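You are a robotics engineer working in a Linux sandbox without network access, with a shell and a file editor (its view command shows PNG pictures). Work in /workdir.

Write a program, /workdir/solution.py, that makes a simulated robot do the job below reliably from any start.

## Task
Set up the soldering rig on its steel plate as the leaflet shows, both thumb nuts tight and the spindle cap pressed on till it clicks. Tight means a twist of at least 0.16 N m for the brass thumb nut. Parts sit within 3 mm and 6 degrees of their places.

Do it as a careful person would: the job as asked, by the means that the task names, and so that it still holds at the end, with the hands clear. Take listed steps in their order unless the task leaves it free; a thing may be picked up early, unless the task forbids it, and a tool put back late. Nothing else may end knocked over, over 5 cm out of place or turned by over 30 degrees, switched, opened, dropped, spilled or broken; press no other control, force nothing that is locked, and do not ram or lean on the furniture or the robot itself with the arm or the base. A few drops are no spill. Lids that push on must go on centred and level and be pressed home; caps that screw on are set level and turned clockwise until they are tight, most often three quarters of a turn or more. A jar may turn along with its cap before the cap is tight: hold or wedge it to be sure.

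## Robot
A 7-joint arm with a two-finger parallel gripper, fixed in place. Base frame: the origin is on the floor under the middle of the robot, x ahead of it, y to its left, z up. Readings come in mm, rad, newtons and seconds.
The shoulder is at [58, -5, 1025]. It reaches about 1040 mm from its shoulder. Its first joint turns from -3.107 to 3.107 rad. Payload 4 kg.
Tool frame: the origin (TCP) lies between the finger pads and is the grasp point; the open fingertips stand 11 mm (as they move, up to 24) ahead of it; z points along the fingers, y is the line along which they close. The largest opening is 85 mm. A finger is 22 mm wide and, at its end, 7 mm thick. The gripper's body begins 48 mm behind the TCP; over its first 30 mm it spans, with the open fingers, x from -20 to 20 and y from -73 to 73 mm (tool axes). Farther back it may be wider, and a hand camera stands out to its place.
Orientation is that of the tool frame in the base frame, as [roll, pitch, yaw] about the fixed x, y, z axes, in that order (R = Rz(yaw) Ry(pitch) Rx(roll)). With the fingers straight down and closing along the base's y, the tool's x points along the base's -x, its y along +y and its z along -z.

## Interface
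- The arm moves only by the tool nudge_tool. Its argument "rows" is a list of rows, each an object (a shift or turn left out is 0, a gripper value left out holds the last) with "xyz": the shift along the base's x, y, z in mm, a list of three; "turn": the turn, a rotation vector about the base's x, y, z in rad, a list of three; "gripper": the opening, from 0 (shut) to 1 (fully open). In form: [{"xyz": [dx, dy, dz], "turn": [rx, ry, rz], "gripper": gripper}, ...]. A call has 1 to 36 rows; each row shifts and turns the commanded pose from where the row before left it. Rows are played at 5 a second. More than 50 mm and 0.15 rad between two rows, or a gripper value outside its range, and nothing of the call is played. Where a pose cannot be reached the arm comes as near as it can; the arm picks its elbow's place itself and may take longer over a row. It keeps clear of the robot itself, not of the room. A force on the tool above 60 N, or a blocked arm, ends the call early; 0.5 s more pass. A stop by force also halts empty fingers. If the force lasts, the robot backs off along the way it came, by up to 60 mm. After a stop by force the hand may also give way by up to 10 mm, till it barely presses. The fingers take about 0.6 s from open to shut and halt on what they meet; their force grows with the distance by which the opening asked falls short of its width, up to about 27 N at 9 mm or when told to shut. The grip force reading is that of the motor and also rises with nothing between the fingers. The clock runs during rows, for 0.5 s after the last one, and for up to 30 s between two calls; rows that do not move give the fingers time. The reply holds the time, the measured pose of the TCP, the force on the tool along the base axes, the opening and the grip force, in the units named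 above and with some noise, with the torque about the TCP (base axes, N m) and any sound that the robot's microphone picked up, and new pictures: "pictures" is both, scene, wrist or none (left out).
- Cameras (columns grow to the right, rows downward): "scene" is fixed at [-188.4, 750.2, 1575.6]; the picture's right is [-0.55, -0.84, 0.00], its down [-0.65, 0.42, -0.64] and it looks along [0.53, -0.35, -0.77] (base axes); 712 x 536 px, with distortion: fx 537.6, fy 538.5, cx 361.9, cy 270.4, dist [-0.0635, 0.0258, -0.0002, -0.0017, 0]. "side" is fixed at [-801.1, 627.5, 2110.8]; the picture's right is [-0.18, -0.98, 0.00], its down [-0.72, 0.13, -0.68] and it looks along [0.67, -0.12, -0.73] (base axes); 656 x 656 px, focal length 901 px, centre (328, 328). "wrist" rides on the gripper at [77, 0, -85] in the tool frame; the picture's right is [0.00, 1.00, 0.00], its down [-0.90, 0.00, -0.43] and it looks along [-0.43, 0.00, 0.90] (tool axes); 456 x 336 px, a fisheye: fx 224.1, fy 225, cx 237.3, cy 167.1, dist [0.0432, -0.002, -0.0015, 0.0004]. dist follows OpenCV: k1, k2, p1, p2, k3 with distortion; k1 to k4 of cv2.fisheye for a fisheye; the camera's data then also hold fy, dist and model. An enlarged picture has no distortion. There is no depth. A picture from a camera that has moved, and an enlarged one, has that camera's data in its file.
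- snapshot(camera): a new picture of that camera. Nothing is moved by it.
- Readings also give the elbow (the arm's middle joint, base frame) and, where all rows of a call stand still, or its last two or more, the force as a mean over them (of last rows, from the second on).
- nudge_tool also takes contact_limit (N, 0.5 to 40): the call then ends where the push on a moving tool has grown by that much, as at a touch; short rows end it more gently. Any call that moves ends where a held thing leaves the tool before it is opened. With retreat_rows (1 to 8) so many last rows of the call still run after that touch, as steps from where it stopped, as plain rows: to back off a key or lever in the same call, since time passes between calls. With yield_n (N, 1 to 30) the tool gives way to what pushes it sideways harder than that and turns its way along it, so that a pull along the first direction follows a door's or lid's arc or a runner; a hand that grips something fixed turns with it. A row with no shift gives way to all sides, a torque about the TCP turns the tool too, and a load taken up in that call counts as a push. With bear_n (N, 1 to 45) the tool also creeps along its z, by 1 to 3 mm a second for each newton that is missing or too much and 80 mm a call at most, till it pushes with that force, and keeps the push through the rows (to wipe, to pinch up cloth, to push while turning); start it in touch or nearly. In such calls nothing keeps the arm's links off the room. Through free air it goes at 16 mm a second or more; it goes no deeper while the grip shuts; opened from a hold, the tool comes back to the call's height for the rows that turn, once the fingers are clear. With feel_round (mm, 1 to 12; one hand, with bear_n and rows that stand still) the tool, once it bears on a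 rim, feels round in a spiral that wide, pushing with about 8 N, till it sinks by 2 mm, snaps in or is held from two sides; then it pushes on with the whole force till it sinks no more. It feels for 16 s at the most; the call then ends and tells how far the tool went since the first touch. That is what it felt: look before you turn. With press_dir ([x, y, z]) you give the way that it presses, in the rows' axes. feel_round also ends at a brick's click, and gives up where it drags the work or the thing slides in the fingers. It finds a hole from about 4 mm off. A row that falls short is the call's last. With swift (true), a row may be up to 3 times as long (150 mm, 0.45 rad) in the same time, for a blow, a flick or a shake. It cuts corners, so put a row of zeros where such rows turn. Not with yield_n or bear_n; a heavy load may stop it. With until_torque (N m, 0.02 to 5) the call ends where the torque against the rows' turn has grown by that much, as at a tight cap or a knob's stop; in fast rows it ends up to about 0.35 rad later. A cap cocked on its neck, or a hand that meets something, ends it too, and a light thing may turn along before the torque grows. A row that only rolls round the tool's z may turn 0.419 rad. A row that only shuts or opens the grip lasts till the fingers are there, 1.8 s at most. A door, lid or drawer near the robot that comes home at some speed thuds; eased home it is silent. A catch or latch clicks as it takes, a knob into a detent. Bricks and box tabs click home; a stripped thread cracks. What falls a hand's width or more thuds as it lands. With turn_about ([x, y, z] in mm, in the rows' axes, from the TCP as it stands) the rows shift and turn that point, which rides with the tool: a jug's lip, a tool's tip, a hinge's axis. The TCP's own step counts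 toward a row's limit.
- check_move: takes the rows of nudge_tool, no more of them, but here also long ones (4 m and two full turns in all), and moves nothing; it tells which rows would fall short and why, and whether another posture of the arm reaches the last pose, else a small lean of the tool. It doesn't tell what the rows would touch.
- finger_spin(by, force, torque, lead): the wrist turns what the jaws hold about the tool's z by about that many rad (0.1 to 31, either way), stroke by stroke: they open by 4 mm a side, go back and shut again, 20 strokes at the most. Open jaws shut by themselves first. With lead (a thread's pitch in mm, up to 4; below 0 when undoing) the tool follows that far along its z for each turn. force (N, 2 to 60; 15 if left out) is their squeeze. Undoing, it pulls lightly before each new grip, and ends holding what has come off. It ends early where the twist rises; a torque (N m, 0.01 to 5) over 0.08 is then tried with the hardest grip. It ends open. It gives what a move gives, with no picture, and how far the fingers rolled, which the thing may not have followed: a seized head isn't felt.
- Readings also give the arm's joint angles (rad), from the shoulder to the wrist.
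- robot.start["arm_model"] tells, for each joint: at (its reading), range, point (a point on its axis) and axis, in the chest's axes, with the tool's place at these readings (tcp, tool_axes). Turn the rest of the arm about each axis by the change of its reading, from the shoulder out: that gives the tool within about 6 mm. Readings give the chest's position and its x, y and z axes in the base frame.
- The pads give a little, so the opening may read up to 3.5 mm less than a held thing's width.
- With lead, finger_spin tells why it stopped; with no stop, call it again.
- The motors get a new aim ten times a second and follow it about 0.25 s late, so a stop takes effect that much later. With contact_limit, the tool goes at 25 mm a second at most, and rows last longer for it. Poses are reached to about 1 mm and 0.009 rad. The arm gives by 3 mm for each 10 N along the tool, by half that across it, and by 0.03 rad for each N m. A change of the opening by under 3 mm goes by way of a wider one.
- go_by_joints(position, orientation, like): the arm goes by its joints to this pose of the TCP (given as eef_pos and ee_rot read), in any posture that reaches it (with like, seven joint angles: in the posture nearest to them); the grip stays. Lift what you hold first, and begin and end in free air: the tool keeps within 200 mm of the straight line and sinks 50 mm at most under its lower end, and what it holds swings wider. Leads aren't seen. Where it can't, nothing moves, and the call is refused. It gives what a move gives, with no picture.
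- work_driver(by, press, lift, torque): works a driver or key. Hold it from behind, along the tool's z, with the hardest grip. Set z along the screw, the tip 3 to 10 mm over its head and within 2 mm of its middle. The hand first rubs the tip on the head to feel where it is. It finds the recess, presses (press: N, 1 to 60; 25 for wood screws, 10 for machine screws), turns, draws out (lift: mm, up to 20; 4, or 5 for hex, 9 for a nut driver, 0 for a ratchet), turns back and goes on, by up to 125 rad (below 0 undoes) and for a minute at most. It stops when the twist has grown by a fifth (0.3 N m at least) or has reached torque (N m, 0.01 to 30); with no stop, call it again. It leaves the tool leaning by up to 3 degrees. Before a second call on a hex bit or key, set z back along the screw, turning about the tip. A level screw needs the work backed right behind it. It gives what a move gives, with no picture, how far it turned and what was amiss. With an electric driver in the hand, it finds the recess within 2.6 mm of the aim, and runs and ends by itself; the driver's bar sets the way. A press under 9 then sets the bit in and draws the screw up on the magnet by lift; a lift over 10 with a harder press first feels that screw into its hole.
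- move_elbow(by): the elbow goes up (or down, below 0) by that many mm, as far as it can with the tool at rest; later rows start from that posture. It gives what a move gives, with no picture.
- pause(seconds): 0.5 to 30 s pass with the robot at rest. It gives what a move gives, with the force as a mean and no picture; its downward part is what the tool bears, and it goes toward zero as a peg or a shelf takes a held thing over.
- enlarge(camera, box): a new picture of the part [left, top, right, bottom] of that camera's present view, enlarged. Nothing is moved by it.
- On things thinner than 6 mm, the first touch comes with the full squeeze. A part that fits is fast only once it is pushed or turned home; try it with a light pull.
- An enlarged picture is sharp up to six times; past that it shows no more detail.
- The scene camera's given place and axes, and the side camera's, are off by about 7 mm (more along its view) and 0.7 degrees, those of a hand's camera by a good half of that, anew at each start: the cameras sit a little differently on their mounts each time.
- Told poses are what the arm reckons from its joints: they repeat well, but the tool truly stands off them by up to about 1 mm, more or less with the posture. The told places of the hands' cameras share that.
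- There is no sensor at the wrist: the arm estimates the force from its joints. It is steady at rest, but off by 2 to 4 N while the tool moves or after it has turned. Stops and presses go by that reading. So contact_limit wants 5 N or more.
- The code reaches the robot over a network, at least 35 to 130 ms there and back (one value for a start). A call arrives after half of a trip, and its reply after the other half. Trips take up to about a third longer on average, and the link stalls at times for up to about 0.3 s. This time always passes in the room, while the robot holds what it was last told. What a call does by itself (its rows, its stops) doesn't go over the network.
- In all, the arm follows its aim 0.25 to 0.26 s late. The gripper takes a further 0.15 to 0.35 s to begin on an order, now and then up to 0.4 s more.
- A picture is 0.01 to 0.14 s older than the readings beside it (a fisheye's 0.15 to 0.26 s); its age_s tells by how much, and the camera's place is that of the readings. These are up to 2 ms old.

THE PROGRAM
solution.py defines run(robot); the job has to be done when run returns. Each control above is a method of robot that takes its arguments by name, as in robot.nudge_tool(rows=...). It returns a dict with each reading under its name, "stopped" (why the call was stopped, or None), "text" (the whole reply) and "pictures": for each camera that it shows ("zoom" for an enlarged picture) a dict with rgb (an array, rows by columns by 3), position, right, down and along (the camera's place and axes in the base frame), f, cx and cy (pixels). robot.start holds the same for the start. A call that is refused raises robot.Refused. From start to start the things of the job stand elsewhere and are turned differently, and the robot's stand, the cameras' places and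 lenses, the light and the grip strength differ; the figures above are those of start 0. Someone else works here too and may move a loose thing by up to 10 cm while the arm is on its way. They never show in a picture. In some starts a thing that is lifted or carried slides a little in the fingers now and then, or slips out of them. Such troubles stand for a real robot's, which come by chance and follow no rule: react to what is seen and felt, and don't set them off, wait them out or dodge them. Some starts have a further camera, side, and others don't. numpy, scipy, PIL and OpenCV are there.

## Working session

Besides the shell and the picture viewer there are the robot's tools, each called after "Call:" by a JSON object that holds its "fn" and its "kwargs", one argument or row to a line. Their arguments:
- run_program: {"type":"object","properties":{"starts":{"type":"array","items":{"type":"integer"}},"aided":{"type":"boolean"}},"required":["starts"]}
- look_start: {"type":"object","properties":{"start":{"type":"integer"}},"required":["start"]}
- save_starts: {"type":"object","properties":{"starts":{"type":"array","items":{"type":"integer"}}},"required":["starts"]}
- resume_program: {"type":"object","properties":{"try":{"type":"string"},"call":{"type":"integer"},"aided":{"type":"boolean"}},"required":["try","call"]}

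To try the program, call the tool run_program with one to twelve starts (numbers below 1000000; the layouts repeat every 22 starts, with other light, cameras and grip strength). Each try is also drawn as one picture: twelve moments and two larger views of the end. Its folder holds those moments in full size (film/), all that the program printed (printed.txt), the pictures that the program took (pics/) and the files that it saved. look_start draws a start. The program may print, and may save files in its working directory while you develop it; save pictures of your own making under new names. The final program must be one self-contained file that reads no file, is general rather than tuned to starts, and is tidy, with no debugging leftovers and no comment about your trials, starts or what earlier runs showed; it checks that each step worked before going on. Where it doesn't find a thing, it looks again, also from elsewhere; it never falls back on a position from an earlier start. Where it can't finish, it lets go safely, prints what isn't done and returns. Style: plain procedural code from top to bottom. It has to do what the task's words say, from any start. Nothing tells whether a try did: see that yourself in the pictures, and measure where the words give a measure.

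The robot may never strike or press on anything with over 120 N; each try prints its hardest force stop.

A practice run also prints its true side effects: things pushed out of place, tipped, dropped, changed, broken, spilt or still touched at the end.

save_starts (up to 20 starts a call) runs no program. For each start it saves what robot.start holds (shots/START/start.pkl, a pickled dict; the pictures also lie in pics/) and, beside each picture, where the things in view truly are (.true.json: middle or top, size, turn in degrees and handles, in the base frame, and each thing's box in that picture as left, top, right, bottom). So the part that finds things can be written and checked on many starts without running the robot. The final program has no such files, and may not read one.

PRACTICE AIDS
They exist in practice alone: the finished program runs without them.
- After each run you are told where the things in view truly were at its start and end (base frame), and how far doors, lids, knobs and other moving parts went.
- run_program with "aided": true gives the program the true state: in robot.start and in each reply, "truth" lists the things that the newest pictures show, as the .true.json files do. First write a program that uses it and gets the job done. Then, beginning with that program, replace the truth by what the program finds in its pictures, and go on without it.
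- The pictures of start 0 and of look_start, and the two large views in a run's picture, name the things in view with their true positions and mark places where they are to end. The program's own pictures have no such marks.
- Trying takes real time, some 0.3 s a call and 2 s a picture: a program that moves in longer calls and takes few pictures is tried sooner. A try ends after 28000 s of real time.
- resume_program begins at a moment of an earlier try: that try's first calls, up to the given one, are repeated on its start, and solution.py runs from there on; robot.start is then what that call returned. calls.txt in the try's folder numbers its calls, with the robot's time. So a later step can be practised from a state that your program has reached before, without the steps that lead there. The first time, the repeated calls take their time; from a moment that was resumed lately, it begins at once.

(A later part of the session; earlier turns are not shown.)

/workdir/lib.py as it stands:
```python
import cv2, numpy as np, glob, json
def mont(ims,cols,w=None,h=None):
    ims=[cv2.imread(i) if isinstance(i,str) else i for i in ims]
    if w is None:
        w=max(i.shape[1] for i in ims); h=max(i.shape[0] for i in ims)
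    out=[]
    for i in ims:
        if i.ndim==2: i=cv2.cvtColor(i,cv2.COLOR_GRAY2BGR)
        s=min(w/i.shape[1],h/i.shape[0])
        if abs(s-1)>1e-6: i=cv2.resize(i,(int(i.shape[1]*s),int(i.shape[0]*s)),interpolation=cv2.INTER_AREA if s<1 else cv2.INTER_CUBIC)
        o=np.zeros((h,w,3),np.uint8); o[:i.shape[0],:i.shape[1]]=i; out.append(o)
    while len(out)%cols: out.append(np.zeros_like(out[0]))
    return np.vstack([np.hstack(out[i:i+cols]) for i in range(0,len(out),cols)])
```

View /workdir/pics/a.png

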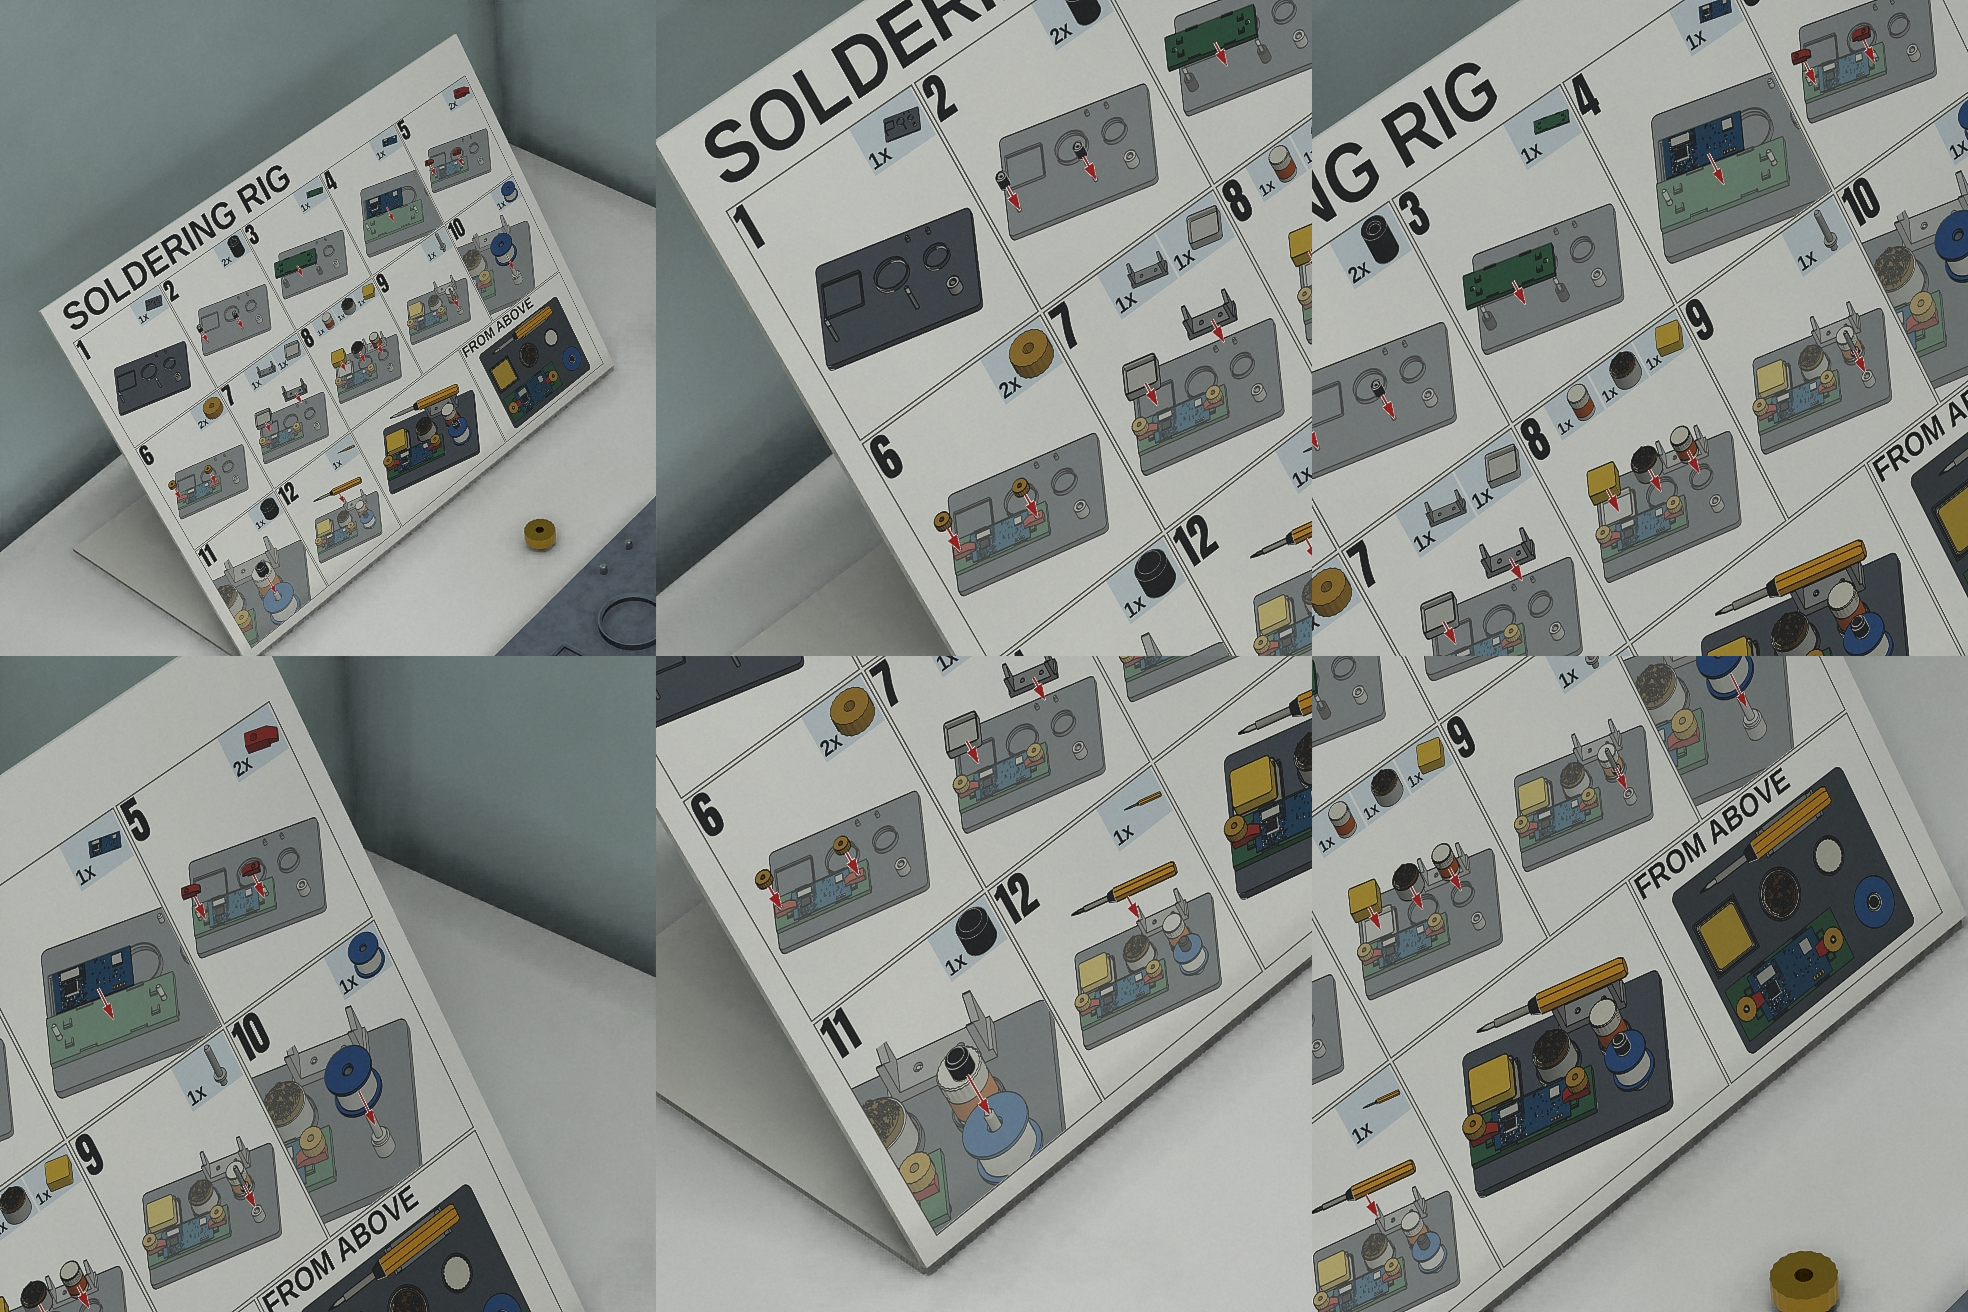

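View /workdir/pics/b.png

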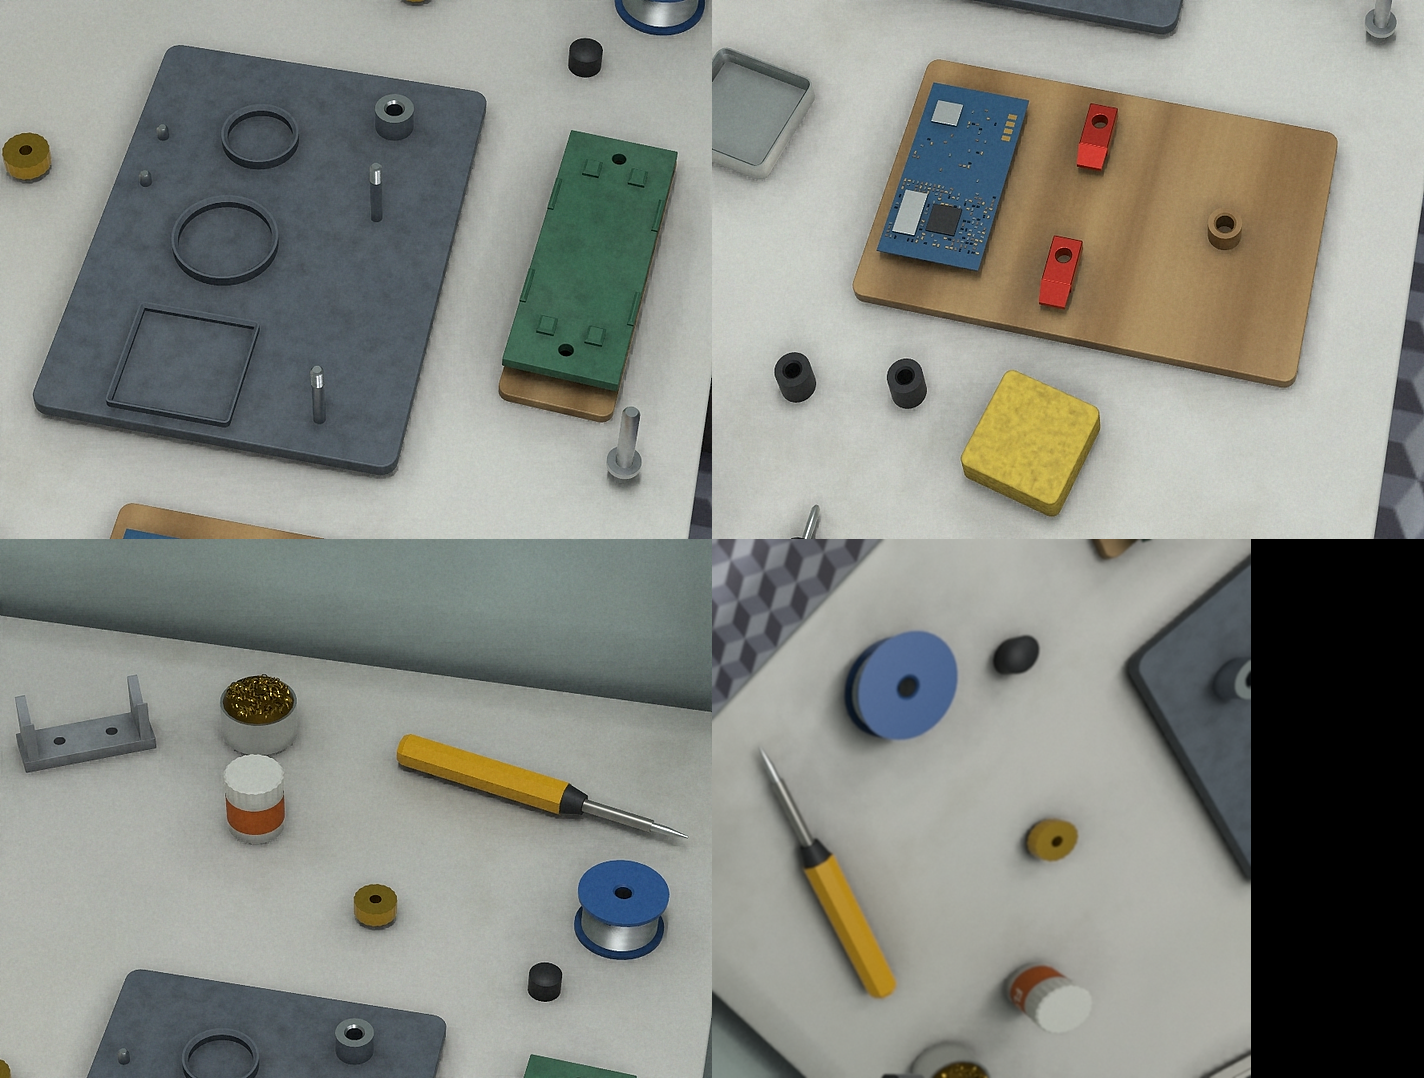

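```bash
cd /workdir; python3 - <<'E'
import json, numpy as np, pickle, glob
for i in range(20):
    s=pickle.load(open(f'shots/{i}/start.pkl','rb'))
    T={}
    al=[]
    for f in glob.glob(f'shots/{i}/pics/*.true.json'):
        for t in json.load(open(f))['things']:
            k=(t['name'],tuple(t['centre']))
            T[k]=t
    p=[t for t in T.values() if t['name']=='steel base plate'][0]
    print(i,'n',len(T),'plate',p['centre'],p['yaw'],p['size'],'tcp',s['eef_pos'],s['ee_rot'],'chest',s['chest position'],list(s['pictures']))
    print('    scene',s['pictures']['scene']['position'],s['pictures']['scene']['f'],'wrist',s['pictures']['wrist']['f'],s['pictures']['wrist']['rgb'].shape, s['joint angles'])
    if i<3:
        for t in T.values(): print('      ',{k:v for k,v in t.items() if k!='box'})
E
```

```text
0 n 16 plate [410.0, 453.0, 765.0] -45.0 [240.0, 176.0, 51.0] tcp [529.2, 60.7, 1011.2] [-3.14, 0.002, -3.14] chest [-0.1, -0.1, 1024.8] ['scene', 'wrist', 'side']
    scene [-188.4  750.2 1575.6] 537.6 wrist 224.1 (336, 456, 3) [-0.428, 0.592, -0.956, 1.415, 0.483, 1.381, 2.604]
       {'name': 'steel base plate', 'centre': [410.0, 453.0, 765.0], 'size': [240.0, 176.0, 51.0], 'yaw': -45.0, 'tilt': 0, 'foot_top_z': [740.0, 791.0]}
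       {'name': 'green carrier plate', 'centre': [311.0, 327.0, 758.0], 'size': [150.0, 56.0, 9.0], 'yaw': -48.0, 'tilt': 0, 'foot_top_z': [754.0, 763.0]}
       {'name': 'blue repair board', 'centre': [249.0, 610.0, 758.0], 'size': [92.0, 49.0, 3.0], 'yaw': -45.0, 'tilt': 0, 'foot_top_z': [756.0, 759.0]}
       {'name': 'black spacer', 'centre': [202.0, 718.0, 749.0], 'size': [16.0, 16.0, 18.0], 'yaw': 55.0, 'tilt': 0, 'foot_top_z': [740.0, 758.0]}
       {'name': 'red toe clamp', 'centre': [177.0, 593.0, 757.0], 'size': [32.0, 14.0, 8.0], 'yaw': -45.0, 'tilt': 0, 'foot_top_z': [753.0, 761.0]}
       {'name': 'black spacer', 'centre': [172.0, 677.0, 749.0], 'size': [16.0, 16.0, 18.0], 'yaw': 147.0, 'tilt': 0, 'foot_top_z': [740.0, 758.0]}
       {'name': 'red toe clamp', 'centre': [228.0, 542.0, 757.0], 'size': [32.0, 14.0, 8.0], 'yaw': -45.0, 'tilt': 0, 'foot_top_z': [753.0, 761.0]}
       {'name': 'reel spindle', 'centre': [208.0, 385.0, 767.0], 'size': [16.0, 16.0, 54.0], 'yaw': 151.0, 'tilt': 0, 'foot_top_z': [740.0, 794.0]}
       {'name': 'blue solder spool', 'centre': [445.0, 182.0, 754.0], 'size': [50.0, 48.0, 28.0], 'yaw': 123.0, 'tilt': 0, 'foot_top_z': [740.0, 768.0]}
       {'name': 'square steel dish', 'centre': [341.0, 680.0, 746.0], 'size': [54.0, 54.0, 13.0], 'yaw': 35.0, 'tilt': 0, 'foot_top_z': [740.0, 753.0]}
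       {'name': 'yellow tip sponge', 'centre': [119.0, 643.0, 749.0], 'size': [47.0, 47.0, 18.0], 'yaw': -147.0, 'tilt': 0, 'foot_top_z': [740.0, 758.0]}
       {'name': 'brass wool tin', 'centre': [697.0, 263.0, 755.0], 'size': [46.0, 46.0, 31.0], 'yaw': 23.0, 'tilt': 0, 'foot_top_z': [740.0, 771.0]}
       {'name': 'shut flux jar', 'centre': [626.0, 308.0, 760.0], 'size': [34.0, 34.0, 40.0], 'yaw': 31.0, 'tilt': 0, 'foot_top_z': [740.0, 780.0]}
       {'name': 'grey iron cradle', 'centre': [742.0, 358.0, 757.0], 'size': [80.0, 28.0, 35.0], 'yaw': -106.0, 'tilt': 0, 'foot_top_z': [740.0, 775.0]}
       {'name': 'cordless iron', 'centre': [551.0, 158.0, 749.0], 'size': [181.0, 19.0, 19.0], 'yaw': 32.0, 'tilt': 0, 'foot_top_z': [740.0, 759.0]}
       {'name': 'brass thumb nut', 'centre': [526.0, 291.0, 746.0], 'size': [24.0, 23.0, 13.0], 'yaw': 174.0, 'tilt': 0, 'foot_top_z': [740.0, 753.0]}
1 n 16 plate [413.0, 369.0, 765.0] -43.0 [240.0, 176.0, 51.0] tcp [379.9, 388.7, 989.6] [-3.141, 0.002, 3.14] chest [0.0, -0.1, 1024.9] ['scene', 'wrist', 'side']
    scene [-255.1  445.6 1602.3] 541.3 wrist 224.1 (336, 456, 3) [0.895, 0.504, 0.026, 1.372, -0.012, 1.265, 2.269]
       {'name': 'steel base plate', 'centre': [413.0, 369.0, 765.0], 'size': [240.0, 176.0, 51.0], 'yaw': -43.0, 'tilt': 0, 'foot_top_z': [740.0, 791.0]}
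       {'name': 'green carrier plate', 'centre': [312.0, 272.0, 758.0], 'size': [150.0, 56.0, 9.0], 'yaw': -44.0, 'tilt': 0, 'foot_top_z': [754.0, 763.0]}
       {'name': 'blue repair board', 'centre': [253.0, 508.0, 758.0], 'size': [92.0, 49.0, 3.0], 'yaw': -53.0, 'tilt': 0, 'foot_top_z': [756.0, 759.0]}
       {'name': 'black spacer', 'centre': [90.0, 572.0, 749.0], 'size': [16.0, 16.0, 18.0], 'yaw': 122.0, 'tilt': 0, 'foot_top_z': [740.0, 758.0]}
       {'name': 'red toe clamp', 'centre': [180.0, 502.0, 757.0], 'size': [32.0, 14.0, 8.0], 'yaw': -53.0, 'tilt': 0, 'foot_top_z': [753.0, 761.0]}
       {'name': 'black spacer', 'centre': [298.0, 606.0, 749.0], 'size': [16.0, 16.0, 18.0], 'yaw': -140.0, 'tilt': 0, 'foot_top_z': [740.0, 758.0]}
       {'name': 'red toe clamp', 'centre': [223.0, 444.0, 757.0], 'size': [32.0, 14.0, 8.0], 'yaw': -53.0, 'tilt': 0, 'foot_top_z': [753.0, 761.0]}
       {'name': 'reel spindle', 'centre': [359.0, 598.0, 767.0], 'size': [16.0, 16.0, 54.0], 'yaw': 69.0, 'tilt': 0, 'foot_top_z': [740.0, 794.0]}
       {'name': 'blue solder spool', 'centre': [498.0, 54.0, 754.0], 'size': [50.0, 48.0, 28.0], 'yaw': -60.0, 'tilt': 0, 'foot_top_z': [740.0, 768.0]}
       {'name': 'square steel dish', 'centre': [321.0, 711.0, 746.0], 'size': [54.0, 54.0, 13.0], 'yaw': -8.0, 'tilt': 0, 'foot_top_z': [740.0, 753.0]}
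       {'name': 'yellow tip sponge', 'centre': [186.0, 641.0, 749.0], 'size': [47.0, 47.0, 18.0], 'yaw': -22.0, 'tilt': 0, 'foot_top_z': [740.0, 758.0]}
       {'name': 'brass wool tin', 'centre': [403.0, 171.0, 755.0], 'size': [46.0, 46.0, 31.0], 'yaw': 55.0, 'tilt': 0, 'foot_top_z': [740.0, 771.0]}
       {'name': 'shut flux jar', 'centre': [747.0, 250.0, 760.0], 'size': [34.0, 34.0, 40.0], 'yaw': 99.0, 'tilt': 0, 'foot_top_z': [740.0, 780.0]}
       {'name': 'grey iron cradle', 'centre': [550.0, 432.0, 757.0], 'size': [80.0, 28.0, 35.0], 'yaw': 142.0, 'tilt': 0, 'foot_top_z': [740.0, 775.0]}
       {'name': 'cordless iron', 'centre': [611.0, 252.0, 749.0], 'size': [181.0, 19.0, 19.0], 'yaw': -120.0, 'tilt': 0, 'foot_top_z': [740.0, 759.0]}
       {'name': 'brass thumb nut', 'centre': [422.0, 569.0, 746.0], 'size': [24.0, 23.0, 13.0], 'yaw': -165.0, 'tilt': 0, 'foot_top_z': [740.0, 753.0]}
2 n 16 plate [583.0, 466.0, 765.0] -120.0 [240.0, 176.0, 51.0] tcp [450.0, 95.1, 1088.5] [-3.141, 0.0, -3.14] chest [-0.0, -0.1, 1024.8] ['scene', 'wrist', 'side']
    scene [-237.7  580.8 1495.5] 564.6 wrist 224.1 (336, 456, 3) [-0.553, 0.438, -1.213, 1.452, 0.408, 1.529, 2.498]
       {'name': 'steel base plate', 'centre': [583.0, 466.0, 765.0], 'size': [240.0, 176.0, 51.0], 'yaw': -120.0, 'tilt': 0, 'foot_top_z': [740.0, 791.0]}
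       {'name': 'green carrier plate', 'centre': [408.0, 380.0, 758.0], 'size': [150.0, 56.0, 9.0], 'yaw': -45.0, 'tilt': 0, 'foot_top_z': [754.0, 763.0]}
       {'name': 'blue repair board', 'centre': [355.0, 645.0, 758.0], 'size': [92.0, 49.0, 3.0], 'yaw': -45.0, 'tilt': 0, 'foot_top_z': [756.0, 759.0]}
       {'name': 'black spacer', 'centre': [372.0, 330.0, 749.0], 'size': [16.0, 16.0, 18.0], 'yaw': -103.0, 'tilt': 0, 'foot_top_z': [740.0, 758.0]}
       {'name': 'red toe clamp', 'centre': [283.0, 629.0, 757.0], 'size': [32.0, 14.0, 8.0], 'yaw': -45.0, 'tilt': 0, 'foot_top_z': [753.0, 761.0]}
       {'name': 'black spacer', 'centre': [427.0, 525.0, 749.0], 'size': [16.0, 16.0, 18.0], 'yaw': 63.0, 'tilt': 0, 'foot_top_z': [740.0, 758.0]}
       {'name': 'red toe clamp', 'centre': [334.0, 578.0, 757.0], 'size': [32.0, 14.0, 8.0], 'yaw': -45.0, 'tilt': 0, 'foot_top_z': [753.0, 761.0]}
       {'name': 'reel spindle', 'centre': [150.0, 583.0, 767.0], 'size': [16.0, 16.0, 54.0], 'yaw': 39.0, 'tilt': 0, 'foot_top_z': [740.0, 794.0]}
       {'name': 'blue solder spool', 'centre': [541.0, 213.0, 754.0], 'size': [50.0, 48.0, 28.0], 'yaw': -30.0, 'tilt': 0, 'foot_top_z': [740.0, 768.0]}
       {'name': 'square steel dish', 'centre': [435.0, 690.0, 746.0], 'size': [54.0, 54.0, 13.0], 'yaw': -40.0, 'tilt': 0, 'foot_top_z': [740.0, 753.0]}
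       {'name': 'yellow tip sponge', 'centre': [468.0, 762.0, 749.0], 'size': [47.0, 47.0, 18.0], 'yaw': 52.0, 'tilt': 0, 'foot_top_z': [740.0, 758.0]}
       {'name': 'brass wool tin', 'centre': [843.0, 307.0, 755.0], 'size': [46.0, 46.0, 31.0], 'yaw': 148.0, 'tilt': 0, 'foot_top_z': [740.0, 771.0]}
       {'name': 'shut flux jar', 'centre': [723.0, 241.0, 760.0], 'size': [34.0, 34.0, 40.0], 'yaw': 158.0, 'tilt': 0, 'foot_top_z': [740.0, 780.0]}
       {'name': 'grey iron cradle', 'centre': [765.0, 404.0, 757.0], 'size': [80.0, 28.0, 35.0], 'yaw': 144.0, 'tilt': 0, 'foot_top_z': [740.0, 775.0]}
       {'name': 'cordless iron', 'centre': [669.0, 301.0, 749.0], 'size': [181.0, 19.0, 19.0], 'yaw': -148.0, 'tilt': 0, 'foot_top_z': [740.0, 759.0]}
       {'name': 'brass thumb nut', 'centre': [211.0, 694.0, 746.0], 'size': [24.0, 23.0, 13.0], 'yaw': 33.0, 'tilt': 0, 'foot_top_z': [740.0, 753.0]}
3 n 16 plate [330.0, 383.0, 765.0] -40.0 [240.0, 176.0, 51.0] tcp [434.2, 306.4, 1004.6] [3.142, 0.0, -3.14] chest [-0.0, 0.2, 1024.9] ['scene', 'wrist', 'side']
    scene [-331.3  376.6 1643.6] 626.0 wrist 224.1 (336, 456, 3) [0.545, 0.461, -0.218, 1.407, 0.099, 1.285, 2.374]
4 n 16 plate [361.0, 483.0, 765.0] -43.0 [240.0, 176.0, 51.0] tcp [-76.1, 368.1, 1048.8] [-3.14, 0.002, -3.141] chest [-0.0, 0.0, 1024.9] ['scene', 'wrist', 'side']
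    scene [-300.8  540.1 1600.9] 539.3 wrist 224.1 (336, 456, 3) [1.325, 0.302, -0.794, 1.59, 0.22, 1.344, 0.993]
5 n 16 plate [417.0, 462.0, 765.0] -44.0 [240.0, 176.0, 51.0] tcp [76.7, 452.9, 994.5] [3.141, -0.002, -3.142] chest [-0.1, -0.1, 1024.7] ['scene', 'wrist', 'side']
    scene [-295.6  894.3 1368.9] 533.9 wrist 224.1 (336, 456, 3) [1.492, 0.389, -0.054, 1.541, 0.021, 1.213, 1.592]
6 n 16 plate [369.0, 407.0, 765.0] -49.0 [240.0, 176.0, 51.0] tcp [8.9, 459.6, 1033.4] [-3.142, 0.0, -3.142] chest [-0.0, -0.0, 1024.8] ['scene', 'wrist', 'side']
    scene [  25.9  932.5 1526.3] 547.6 wrist 224.1 (336, 456, 3) [1.677, 0.382, -0.003, 1.421, 0.002, 1.339, 1.463]
7 n 16 plate [375.0, 488.0, 765.0] -45.0 [240.0, 176.0, 51.0] tcp [156.0, 433.0, 1039.9] [-3.142, 0.0, -3.14] chest [-0.0, 0.0, 1024.7] ['scene', 'wrist', 'side']
    scene [-376.1  298.1 1478. ] 662.1 wrist 224.1 (336, 456, 3) [1.285, 0.337, -0.093, 1.47, 0.031, 1.337, 1.763]
8 n 16 plate [392.0, 341.0, 765.0] -47.0 [240.0, 176.0, 51.0] tcp [328.2, 322.0, 1053.7] [3.142, 0.0, -3.14] chest [-0.1, 0.0, 1024.7] ['scene', 'wrist', 'side']
    scene [-356.9  372.5 1434.1] 676.7 wrist 224.1 (336, 456, 3) [0.873, 0.269, -0.002, 1.517, 0.0, 1.356, 2.269]
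9 n 16 plate [438.0, 440.0, 765.0] -55.0 [240.0, 176.0, 51.0] tcp [417.0, 314.3, 1034.0] [-3.142, 0.0, -3.14] chest [-0.1, -0.2, 1025.0] ['scene', 'wrist', 'side']
    scene [-226.4  929.2 1360.9] 583.2 wrist 224.1 (336, 456, 3) [0.621, 0.419, -0.152, 1.37, 0.063, 1.358, 2.37]
10 n 16 plate [343.0, 370.0, 765.0] -48.0 [240.0, 176.0, 51.0] tcp [254.3, 383.2, 992.7] [-3.141, 0.0, -3.142] chest [-0.1, -0.2, 1024.6] ['scene', 'wrist', 'side']
    scene [-255.9  653.1 1583. ] 518.8 wrist 224.1 (336, 456, 3) [1.105, 0.337, 0.009, 1.625, -0.003, 1.18, 2.047]
11 n 16 plate [324.0, 377.0, 765.0] -48.0 [240.0, 176.0, 51.0] tcp [237.8, 394.2, 1028.3] [3.141, 0.0, -3.14] chest [-0.1, 0.1, 1024.7] ['scene', 'wrist', 'side']
    scene [-349.8  775.7 1427.2] 613.5 wrist 224.1 (336, 456, 3) [1.138, 0.314, -0.009, 1.538, 0.002, 1.29, 1.997]
12 n 16 plate [316.0, 462.0, 765.0] 135.0 [240.0, 176.0, 51.0] tcp [372.0, 248.3, 982.7] [-3.142, 0.002, -3.14] chest [-0.0, 0.2, 1024.8] ['scene', 'wrist', 'side']
    scene [-449.8  410.8 1439.4] 590.4 wrist 224.1 (336, 456, 3) [0.489, 0.29, -0.232, 1.738, 0.073, 1.121, 2.398]
13 n 16 plate [369.0, 404.0, 765.0] -46.0 [240.0, 176.0, 51.0] tcp [479.5, 255.6, 1022.3] [-3.142, 0.0, 3.142] chest [-0.0, 0.3, 1024.9] ['scene', 'wrist', 'side']
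    scene [-248.3  332.7 1539.1] 556.4 wrist 224.1 (336, 456, 3) [0.272, 0.497, -0.45, 1.332, 0.215, 1.361, 2.423]
14 n 16 plate [410.0, 382.0, 765.0] -45.0 [240.0, 176.0, 51.0] tcp [123.9, 442.9, 984.6] [3.142, -0.004, 3.138] chest [-0.1, -0.2, 1024.7] ['scene', 'wrist', 'side']
    scene [-276.1  492.  1626.4] 599.0 wrist 224.1 (336, 456, 3) [1.412, 0.384, -0.016, 1.583, 0.003, 1.175, 1.71]
15 n 16 plate [378.0, 474.0, 765.0] 135.0 [240.0, 176.0, 51.0] tcp [310.8, 338.9, 1083.5] [3.142, 0.0, -3.14] chest [-0.2, -0.1, 1024.9] ['scene', 'wrist', 'side']
    scene [-182.6  470.1 1629.6] 510.7 wrist 224.1 (336, 456, 3) [0.906, 0.264, -0.033, 1.428, 0.009, 1.449, 2.204]
16 n 16 plate [594.0, 39.0, 765.0] -174.0 [240.0, 176.0, 51.0] tcp [439.5, -82.0, 1055.9] [-3.141, -0.002, -3.142] chest [0.1, -0.1, 1024.8] ['scene', 'wrist', 'side']
    scene [ -74.9  613.1 1338.1] 606.2 wrist 224.1 (336, 456, 3) [-2.466, -0.696, -1.435, 1.578, -0.689, 1.653, -2.136]
17 n 16 plate [538.0, 391.0, 765.0] -45.0 [240.0, 176.0, 51.0] tcp [542.4, -38.2, 984.3] [-3.141, 0.0, -3.14] chest [-0.1, 0.1, 1024.6] ['scene', 'wrist', 'side']
    scene [-257.7  520.5 1410.9] 588.0 wrist 224.1 (336, 456, 3) [0.354, 0.518, 0.7, 1.475, -0.34, 1.272, -2.759]
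18 n 16 plate [462.0, 330.0, 765.0] -49.0 [240.0, 176.0, 51.0] tcp [202.4, 413.1, 1066.4] [-3.141, 0.0, 3.141] chest [0.0, 0.0, 1024.9] ['scene', 'wrist', 'side']
    scene [ 127.1  846.  1595. ] 501.6 wrist 224.1 (336, 456, 3) [1.236, 0.305, 0.0, 1.426, 0.0, 1.41, 1.906]
19 n 16 plate [293.0, 480.0, 765.0] -49.0 [240.0, 176.0, 51.0] tcp [117.3, 443.9, 1026.3] [3.142, 0.002, -3.14] chest [0.0, 0.1, 1024.8] ['scene', 'wrist', 'side']
    scene [-206.9  726.1 1629.1] 573.9 wrist 224.1 (336, 456, 3) [1.414, 0.351, -0.037, 1.491, 0.016, 1.299, 1.689]
```

View /workdir/pics/m1.png

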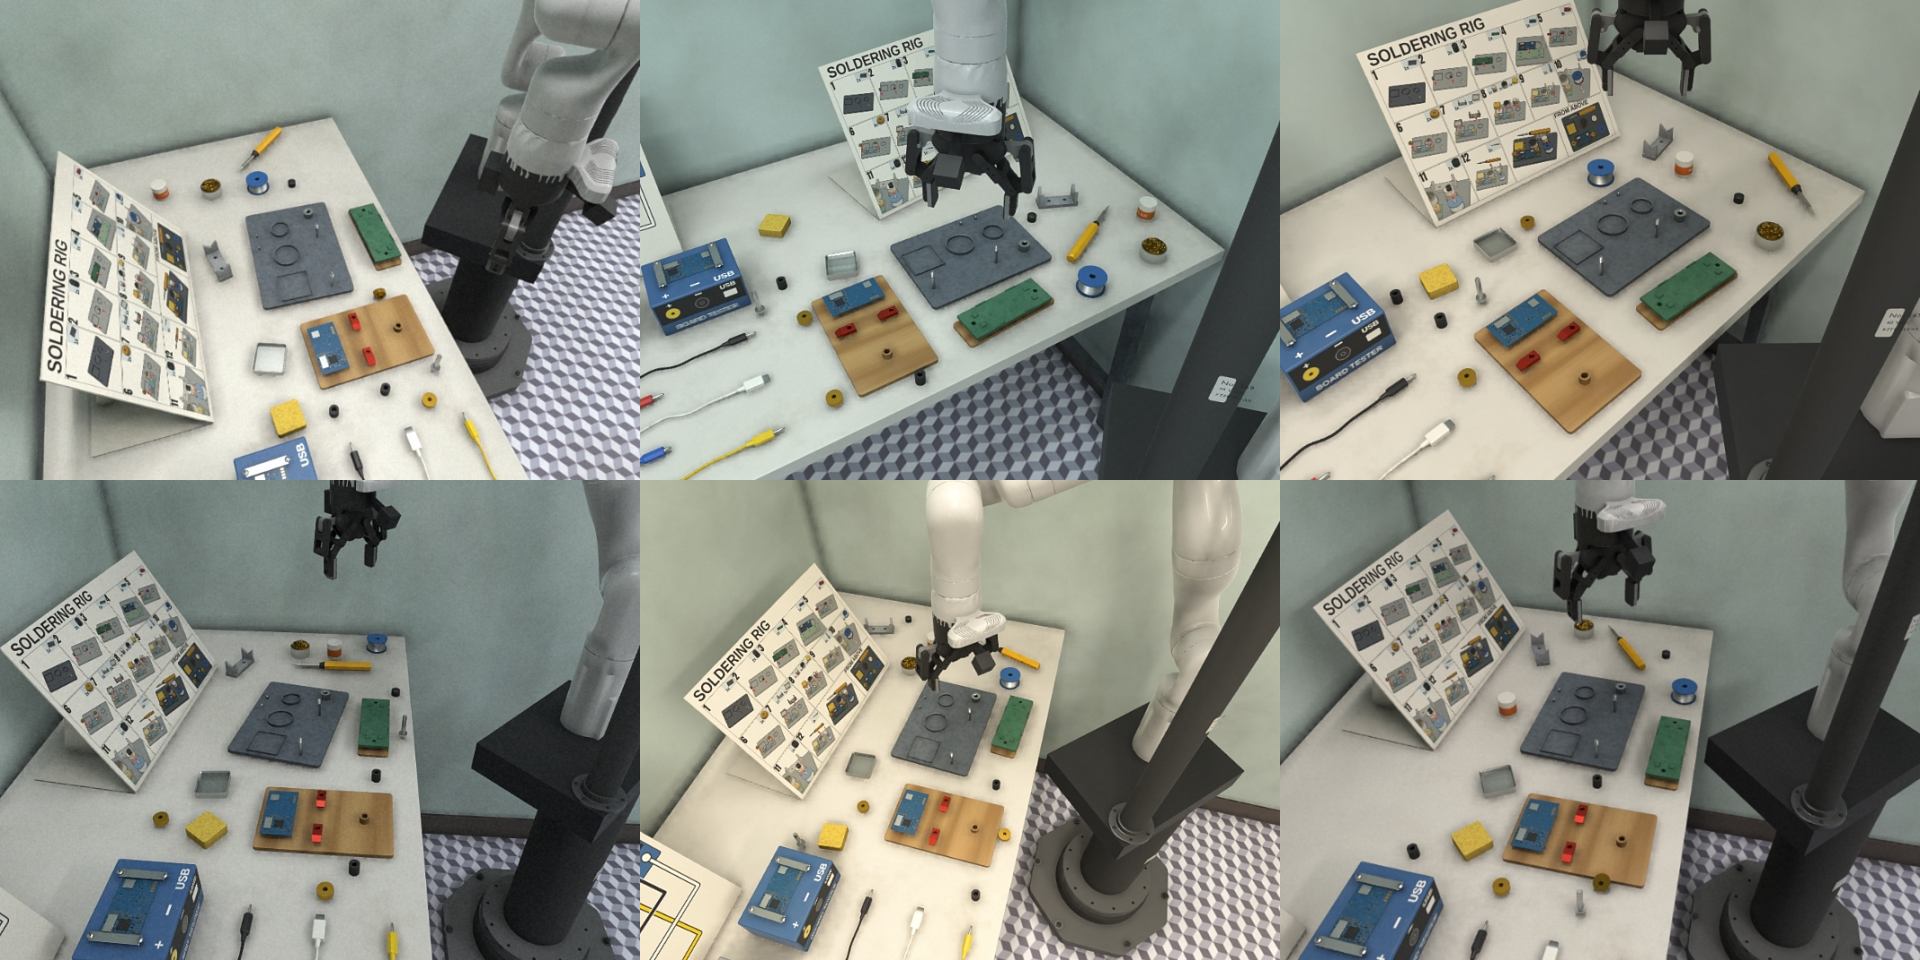

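View /workdir/pics/m2.png

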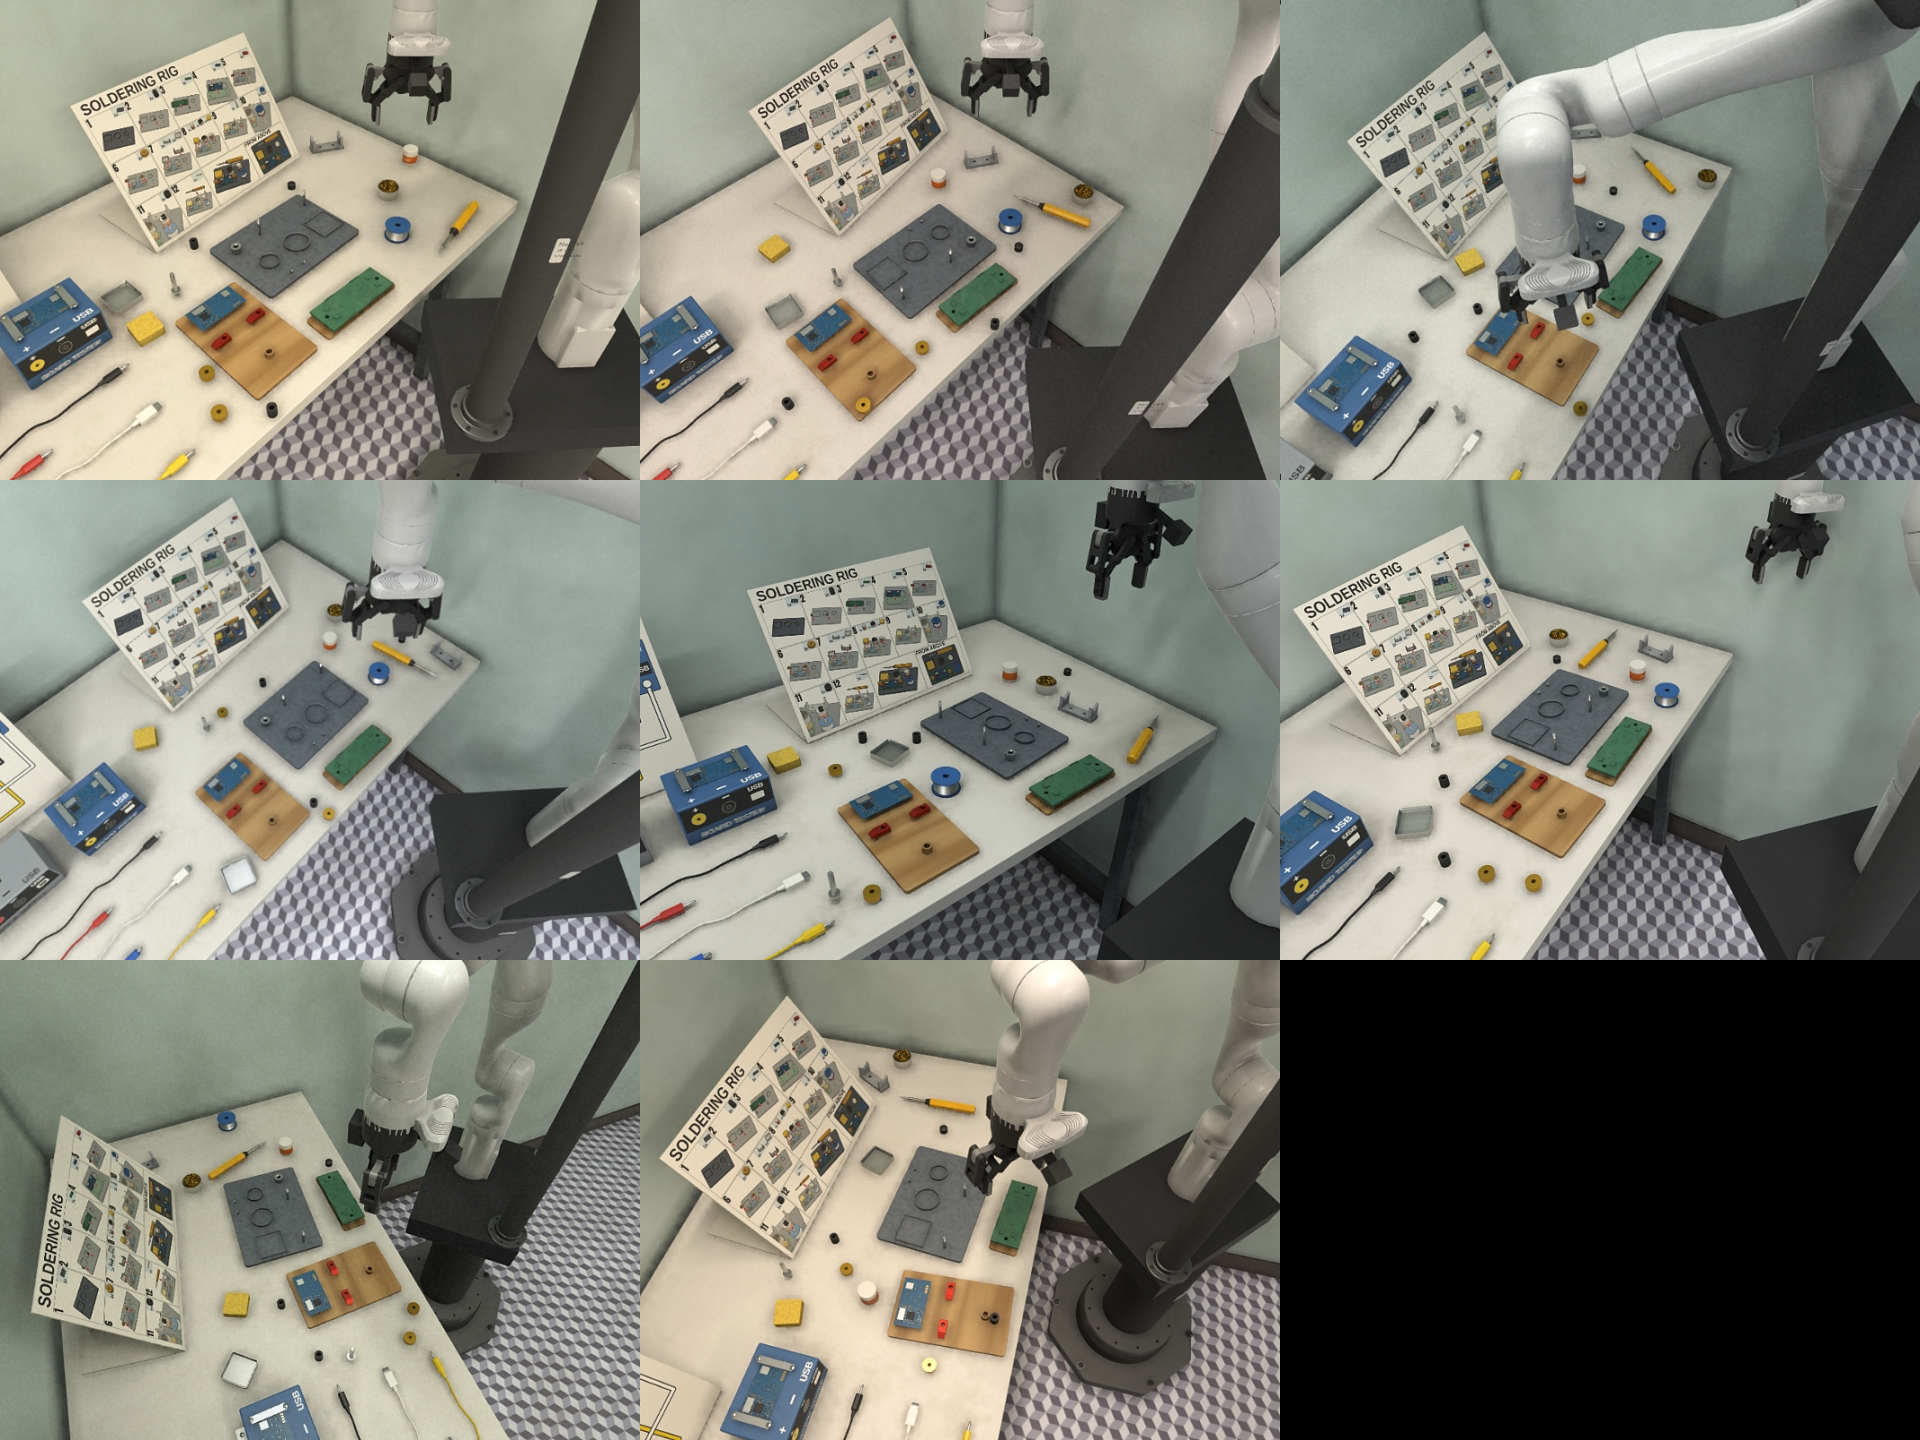

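```bash
cd /workdir; python3 - <<'E'
import json, numpy as np, pickle, glob, cv2
from lib import mont
out=[]
for i in range(20):
    s=pickle.load(open(f'shots/{i}/start.pkl','rb'))
    p=s['pictures']['side']
    # top view from the side camera
    S=0.33; X,Y=np.meshgrid(np.arange(-300,1200,1/S),np.arange(1200,-450,-1/S))
    P=np.stack([X,Y,np.full_like(X,740)],-1)-p['position']
    z=P@p['along']; u=p['cx']+p['f']*(P@p['right'])/z; v=p['cy']+p['f']*(P@p['down'])/z
    im=cv2.remap(p['rgb'][...,::-1].copy(),u.astype('f4'),v.astype('f4'),cv2.INTER_LINEAR)
    px=lambda x,y:(int((x+300)*S),int((1200-y)*S))
    cv2.circle(im,px(58,-5),4,(0,0,255),-1)
    for r in (300,600,900): cv2.circle(im,px(58,-5),int(r*S),(0,0,255),1)
    cv2.putText(im,str(i),(5,25),0,1,(0,255,255),2)
    out.append(im)
    T={}
    for f in glob.glob(f'shots/{i}/pics/*.true.json'):
        for t in json.load(open(f))['things']: T[(t['name'],tuple(t['centre']))]=t
    rr=[np.hypot(t['centre'][0]-58,t['centre'][1]+5) for t in T.values()]
    az=[np.degrees(np.arctan2(t['centre'][1]+5,t['centre'][0]-58)) for t in T.values()]
    print(i,'r',round(min(rr)),round(max(rr)),'az',round(min(az)),round(max(az)),[(t['name'],t['foot_top_z'],t['tilt']) for t in T.values() if t['tilt'] or (t['foot_top_z'][0]!=740 and t['name'] not in('green carrier plate','blue repair board','red toe clamp'))],[t['yaw'] for t in T.values() if t['name'] in('green carrier plate','blue repair board','red toe clamp')])
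cv2.imwrite('pics/a.png',mont(out[:12],4))
cv2.imwrite('pics/b.png',mont(out[12:],4))
E
```

```text
0 r 417 774 az 18 85 [] [-48.0, -45.0, -45.0, -45.0]
1 r 376 763 az 8 87 [] [-44.0, -53.0, -53.0, -53.0]
2 r 459 870 az 20 81 [] [-45.0, -45.0, -45.0, -45.0]
3 r 313 676 az 15 99 [('black spacer', [748.0, 766.0], 0)] [-49.0, -45.0, -45.0, -45.0]
4 r 420 899 az 19 92 [] [-41.0, -45.0, -45.0, -45.0]
5 r 443 785 az 17 93 [('brass thumb nut', [748.0, 761.0], 0)] [-56.0, -40.0, -40.0, -40.0]
6 r 355 776 az 18 93 [('brass thumb nut', [736.0, 766.0], 90)] [-45.0, -45.0, -45.0, -45.0]
7 r 400 918 az 21 93 [] [-41.0, -45.0, -45.0, -45.0]
8 r 324 717 az 4 85 [] [-50.0, -47.0, -47.0, -47.0]
9 r 377 757 az 12 87 [] [-47.0, -45.0, -45.0, -45.0]
10 r 322 772 az 17 99 [] [-49.0, -45.0, -45.0, -45.0]
11 r 290 766 az 24 97 [('brass thumb nut', [737.0, 763.0], 48)] [-47.0, -45.0, -45.0, -45.0]
12 r 313 759 az 19 102 [] [-47.0, -45.0, -45.0, -45.0]
13 r 316 795 az 8 90 [('brass thumb nut', [748.0, 761.0], 0)] [-49.0, -44.0, -44.0, -44.0]
14 r 362 744 az 2 89 [] [-50.0, -45.0, -45.0, -45.0]
15 r 424 879 az 16 94 [] [-48.0, -45.0, -45.0, -45.0]
16 r 334 801 az -27 52 [] [-90.0, -90.0, -90.0, -90.0]
17 r 471 822 az 13 76 [] [-44.0, -47.0, -47.0, -47.0]
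18 r 359 836 az 9 87 [] [-44.0, -44.0, -44.0, -44.0]
19 r 393 852 az 22 94 [('black spacer', [748.0, 766.0], 0)] [-50.0, -41.0, -41.0, -41.0]
```

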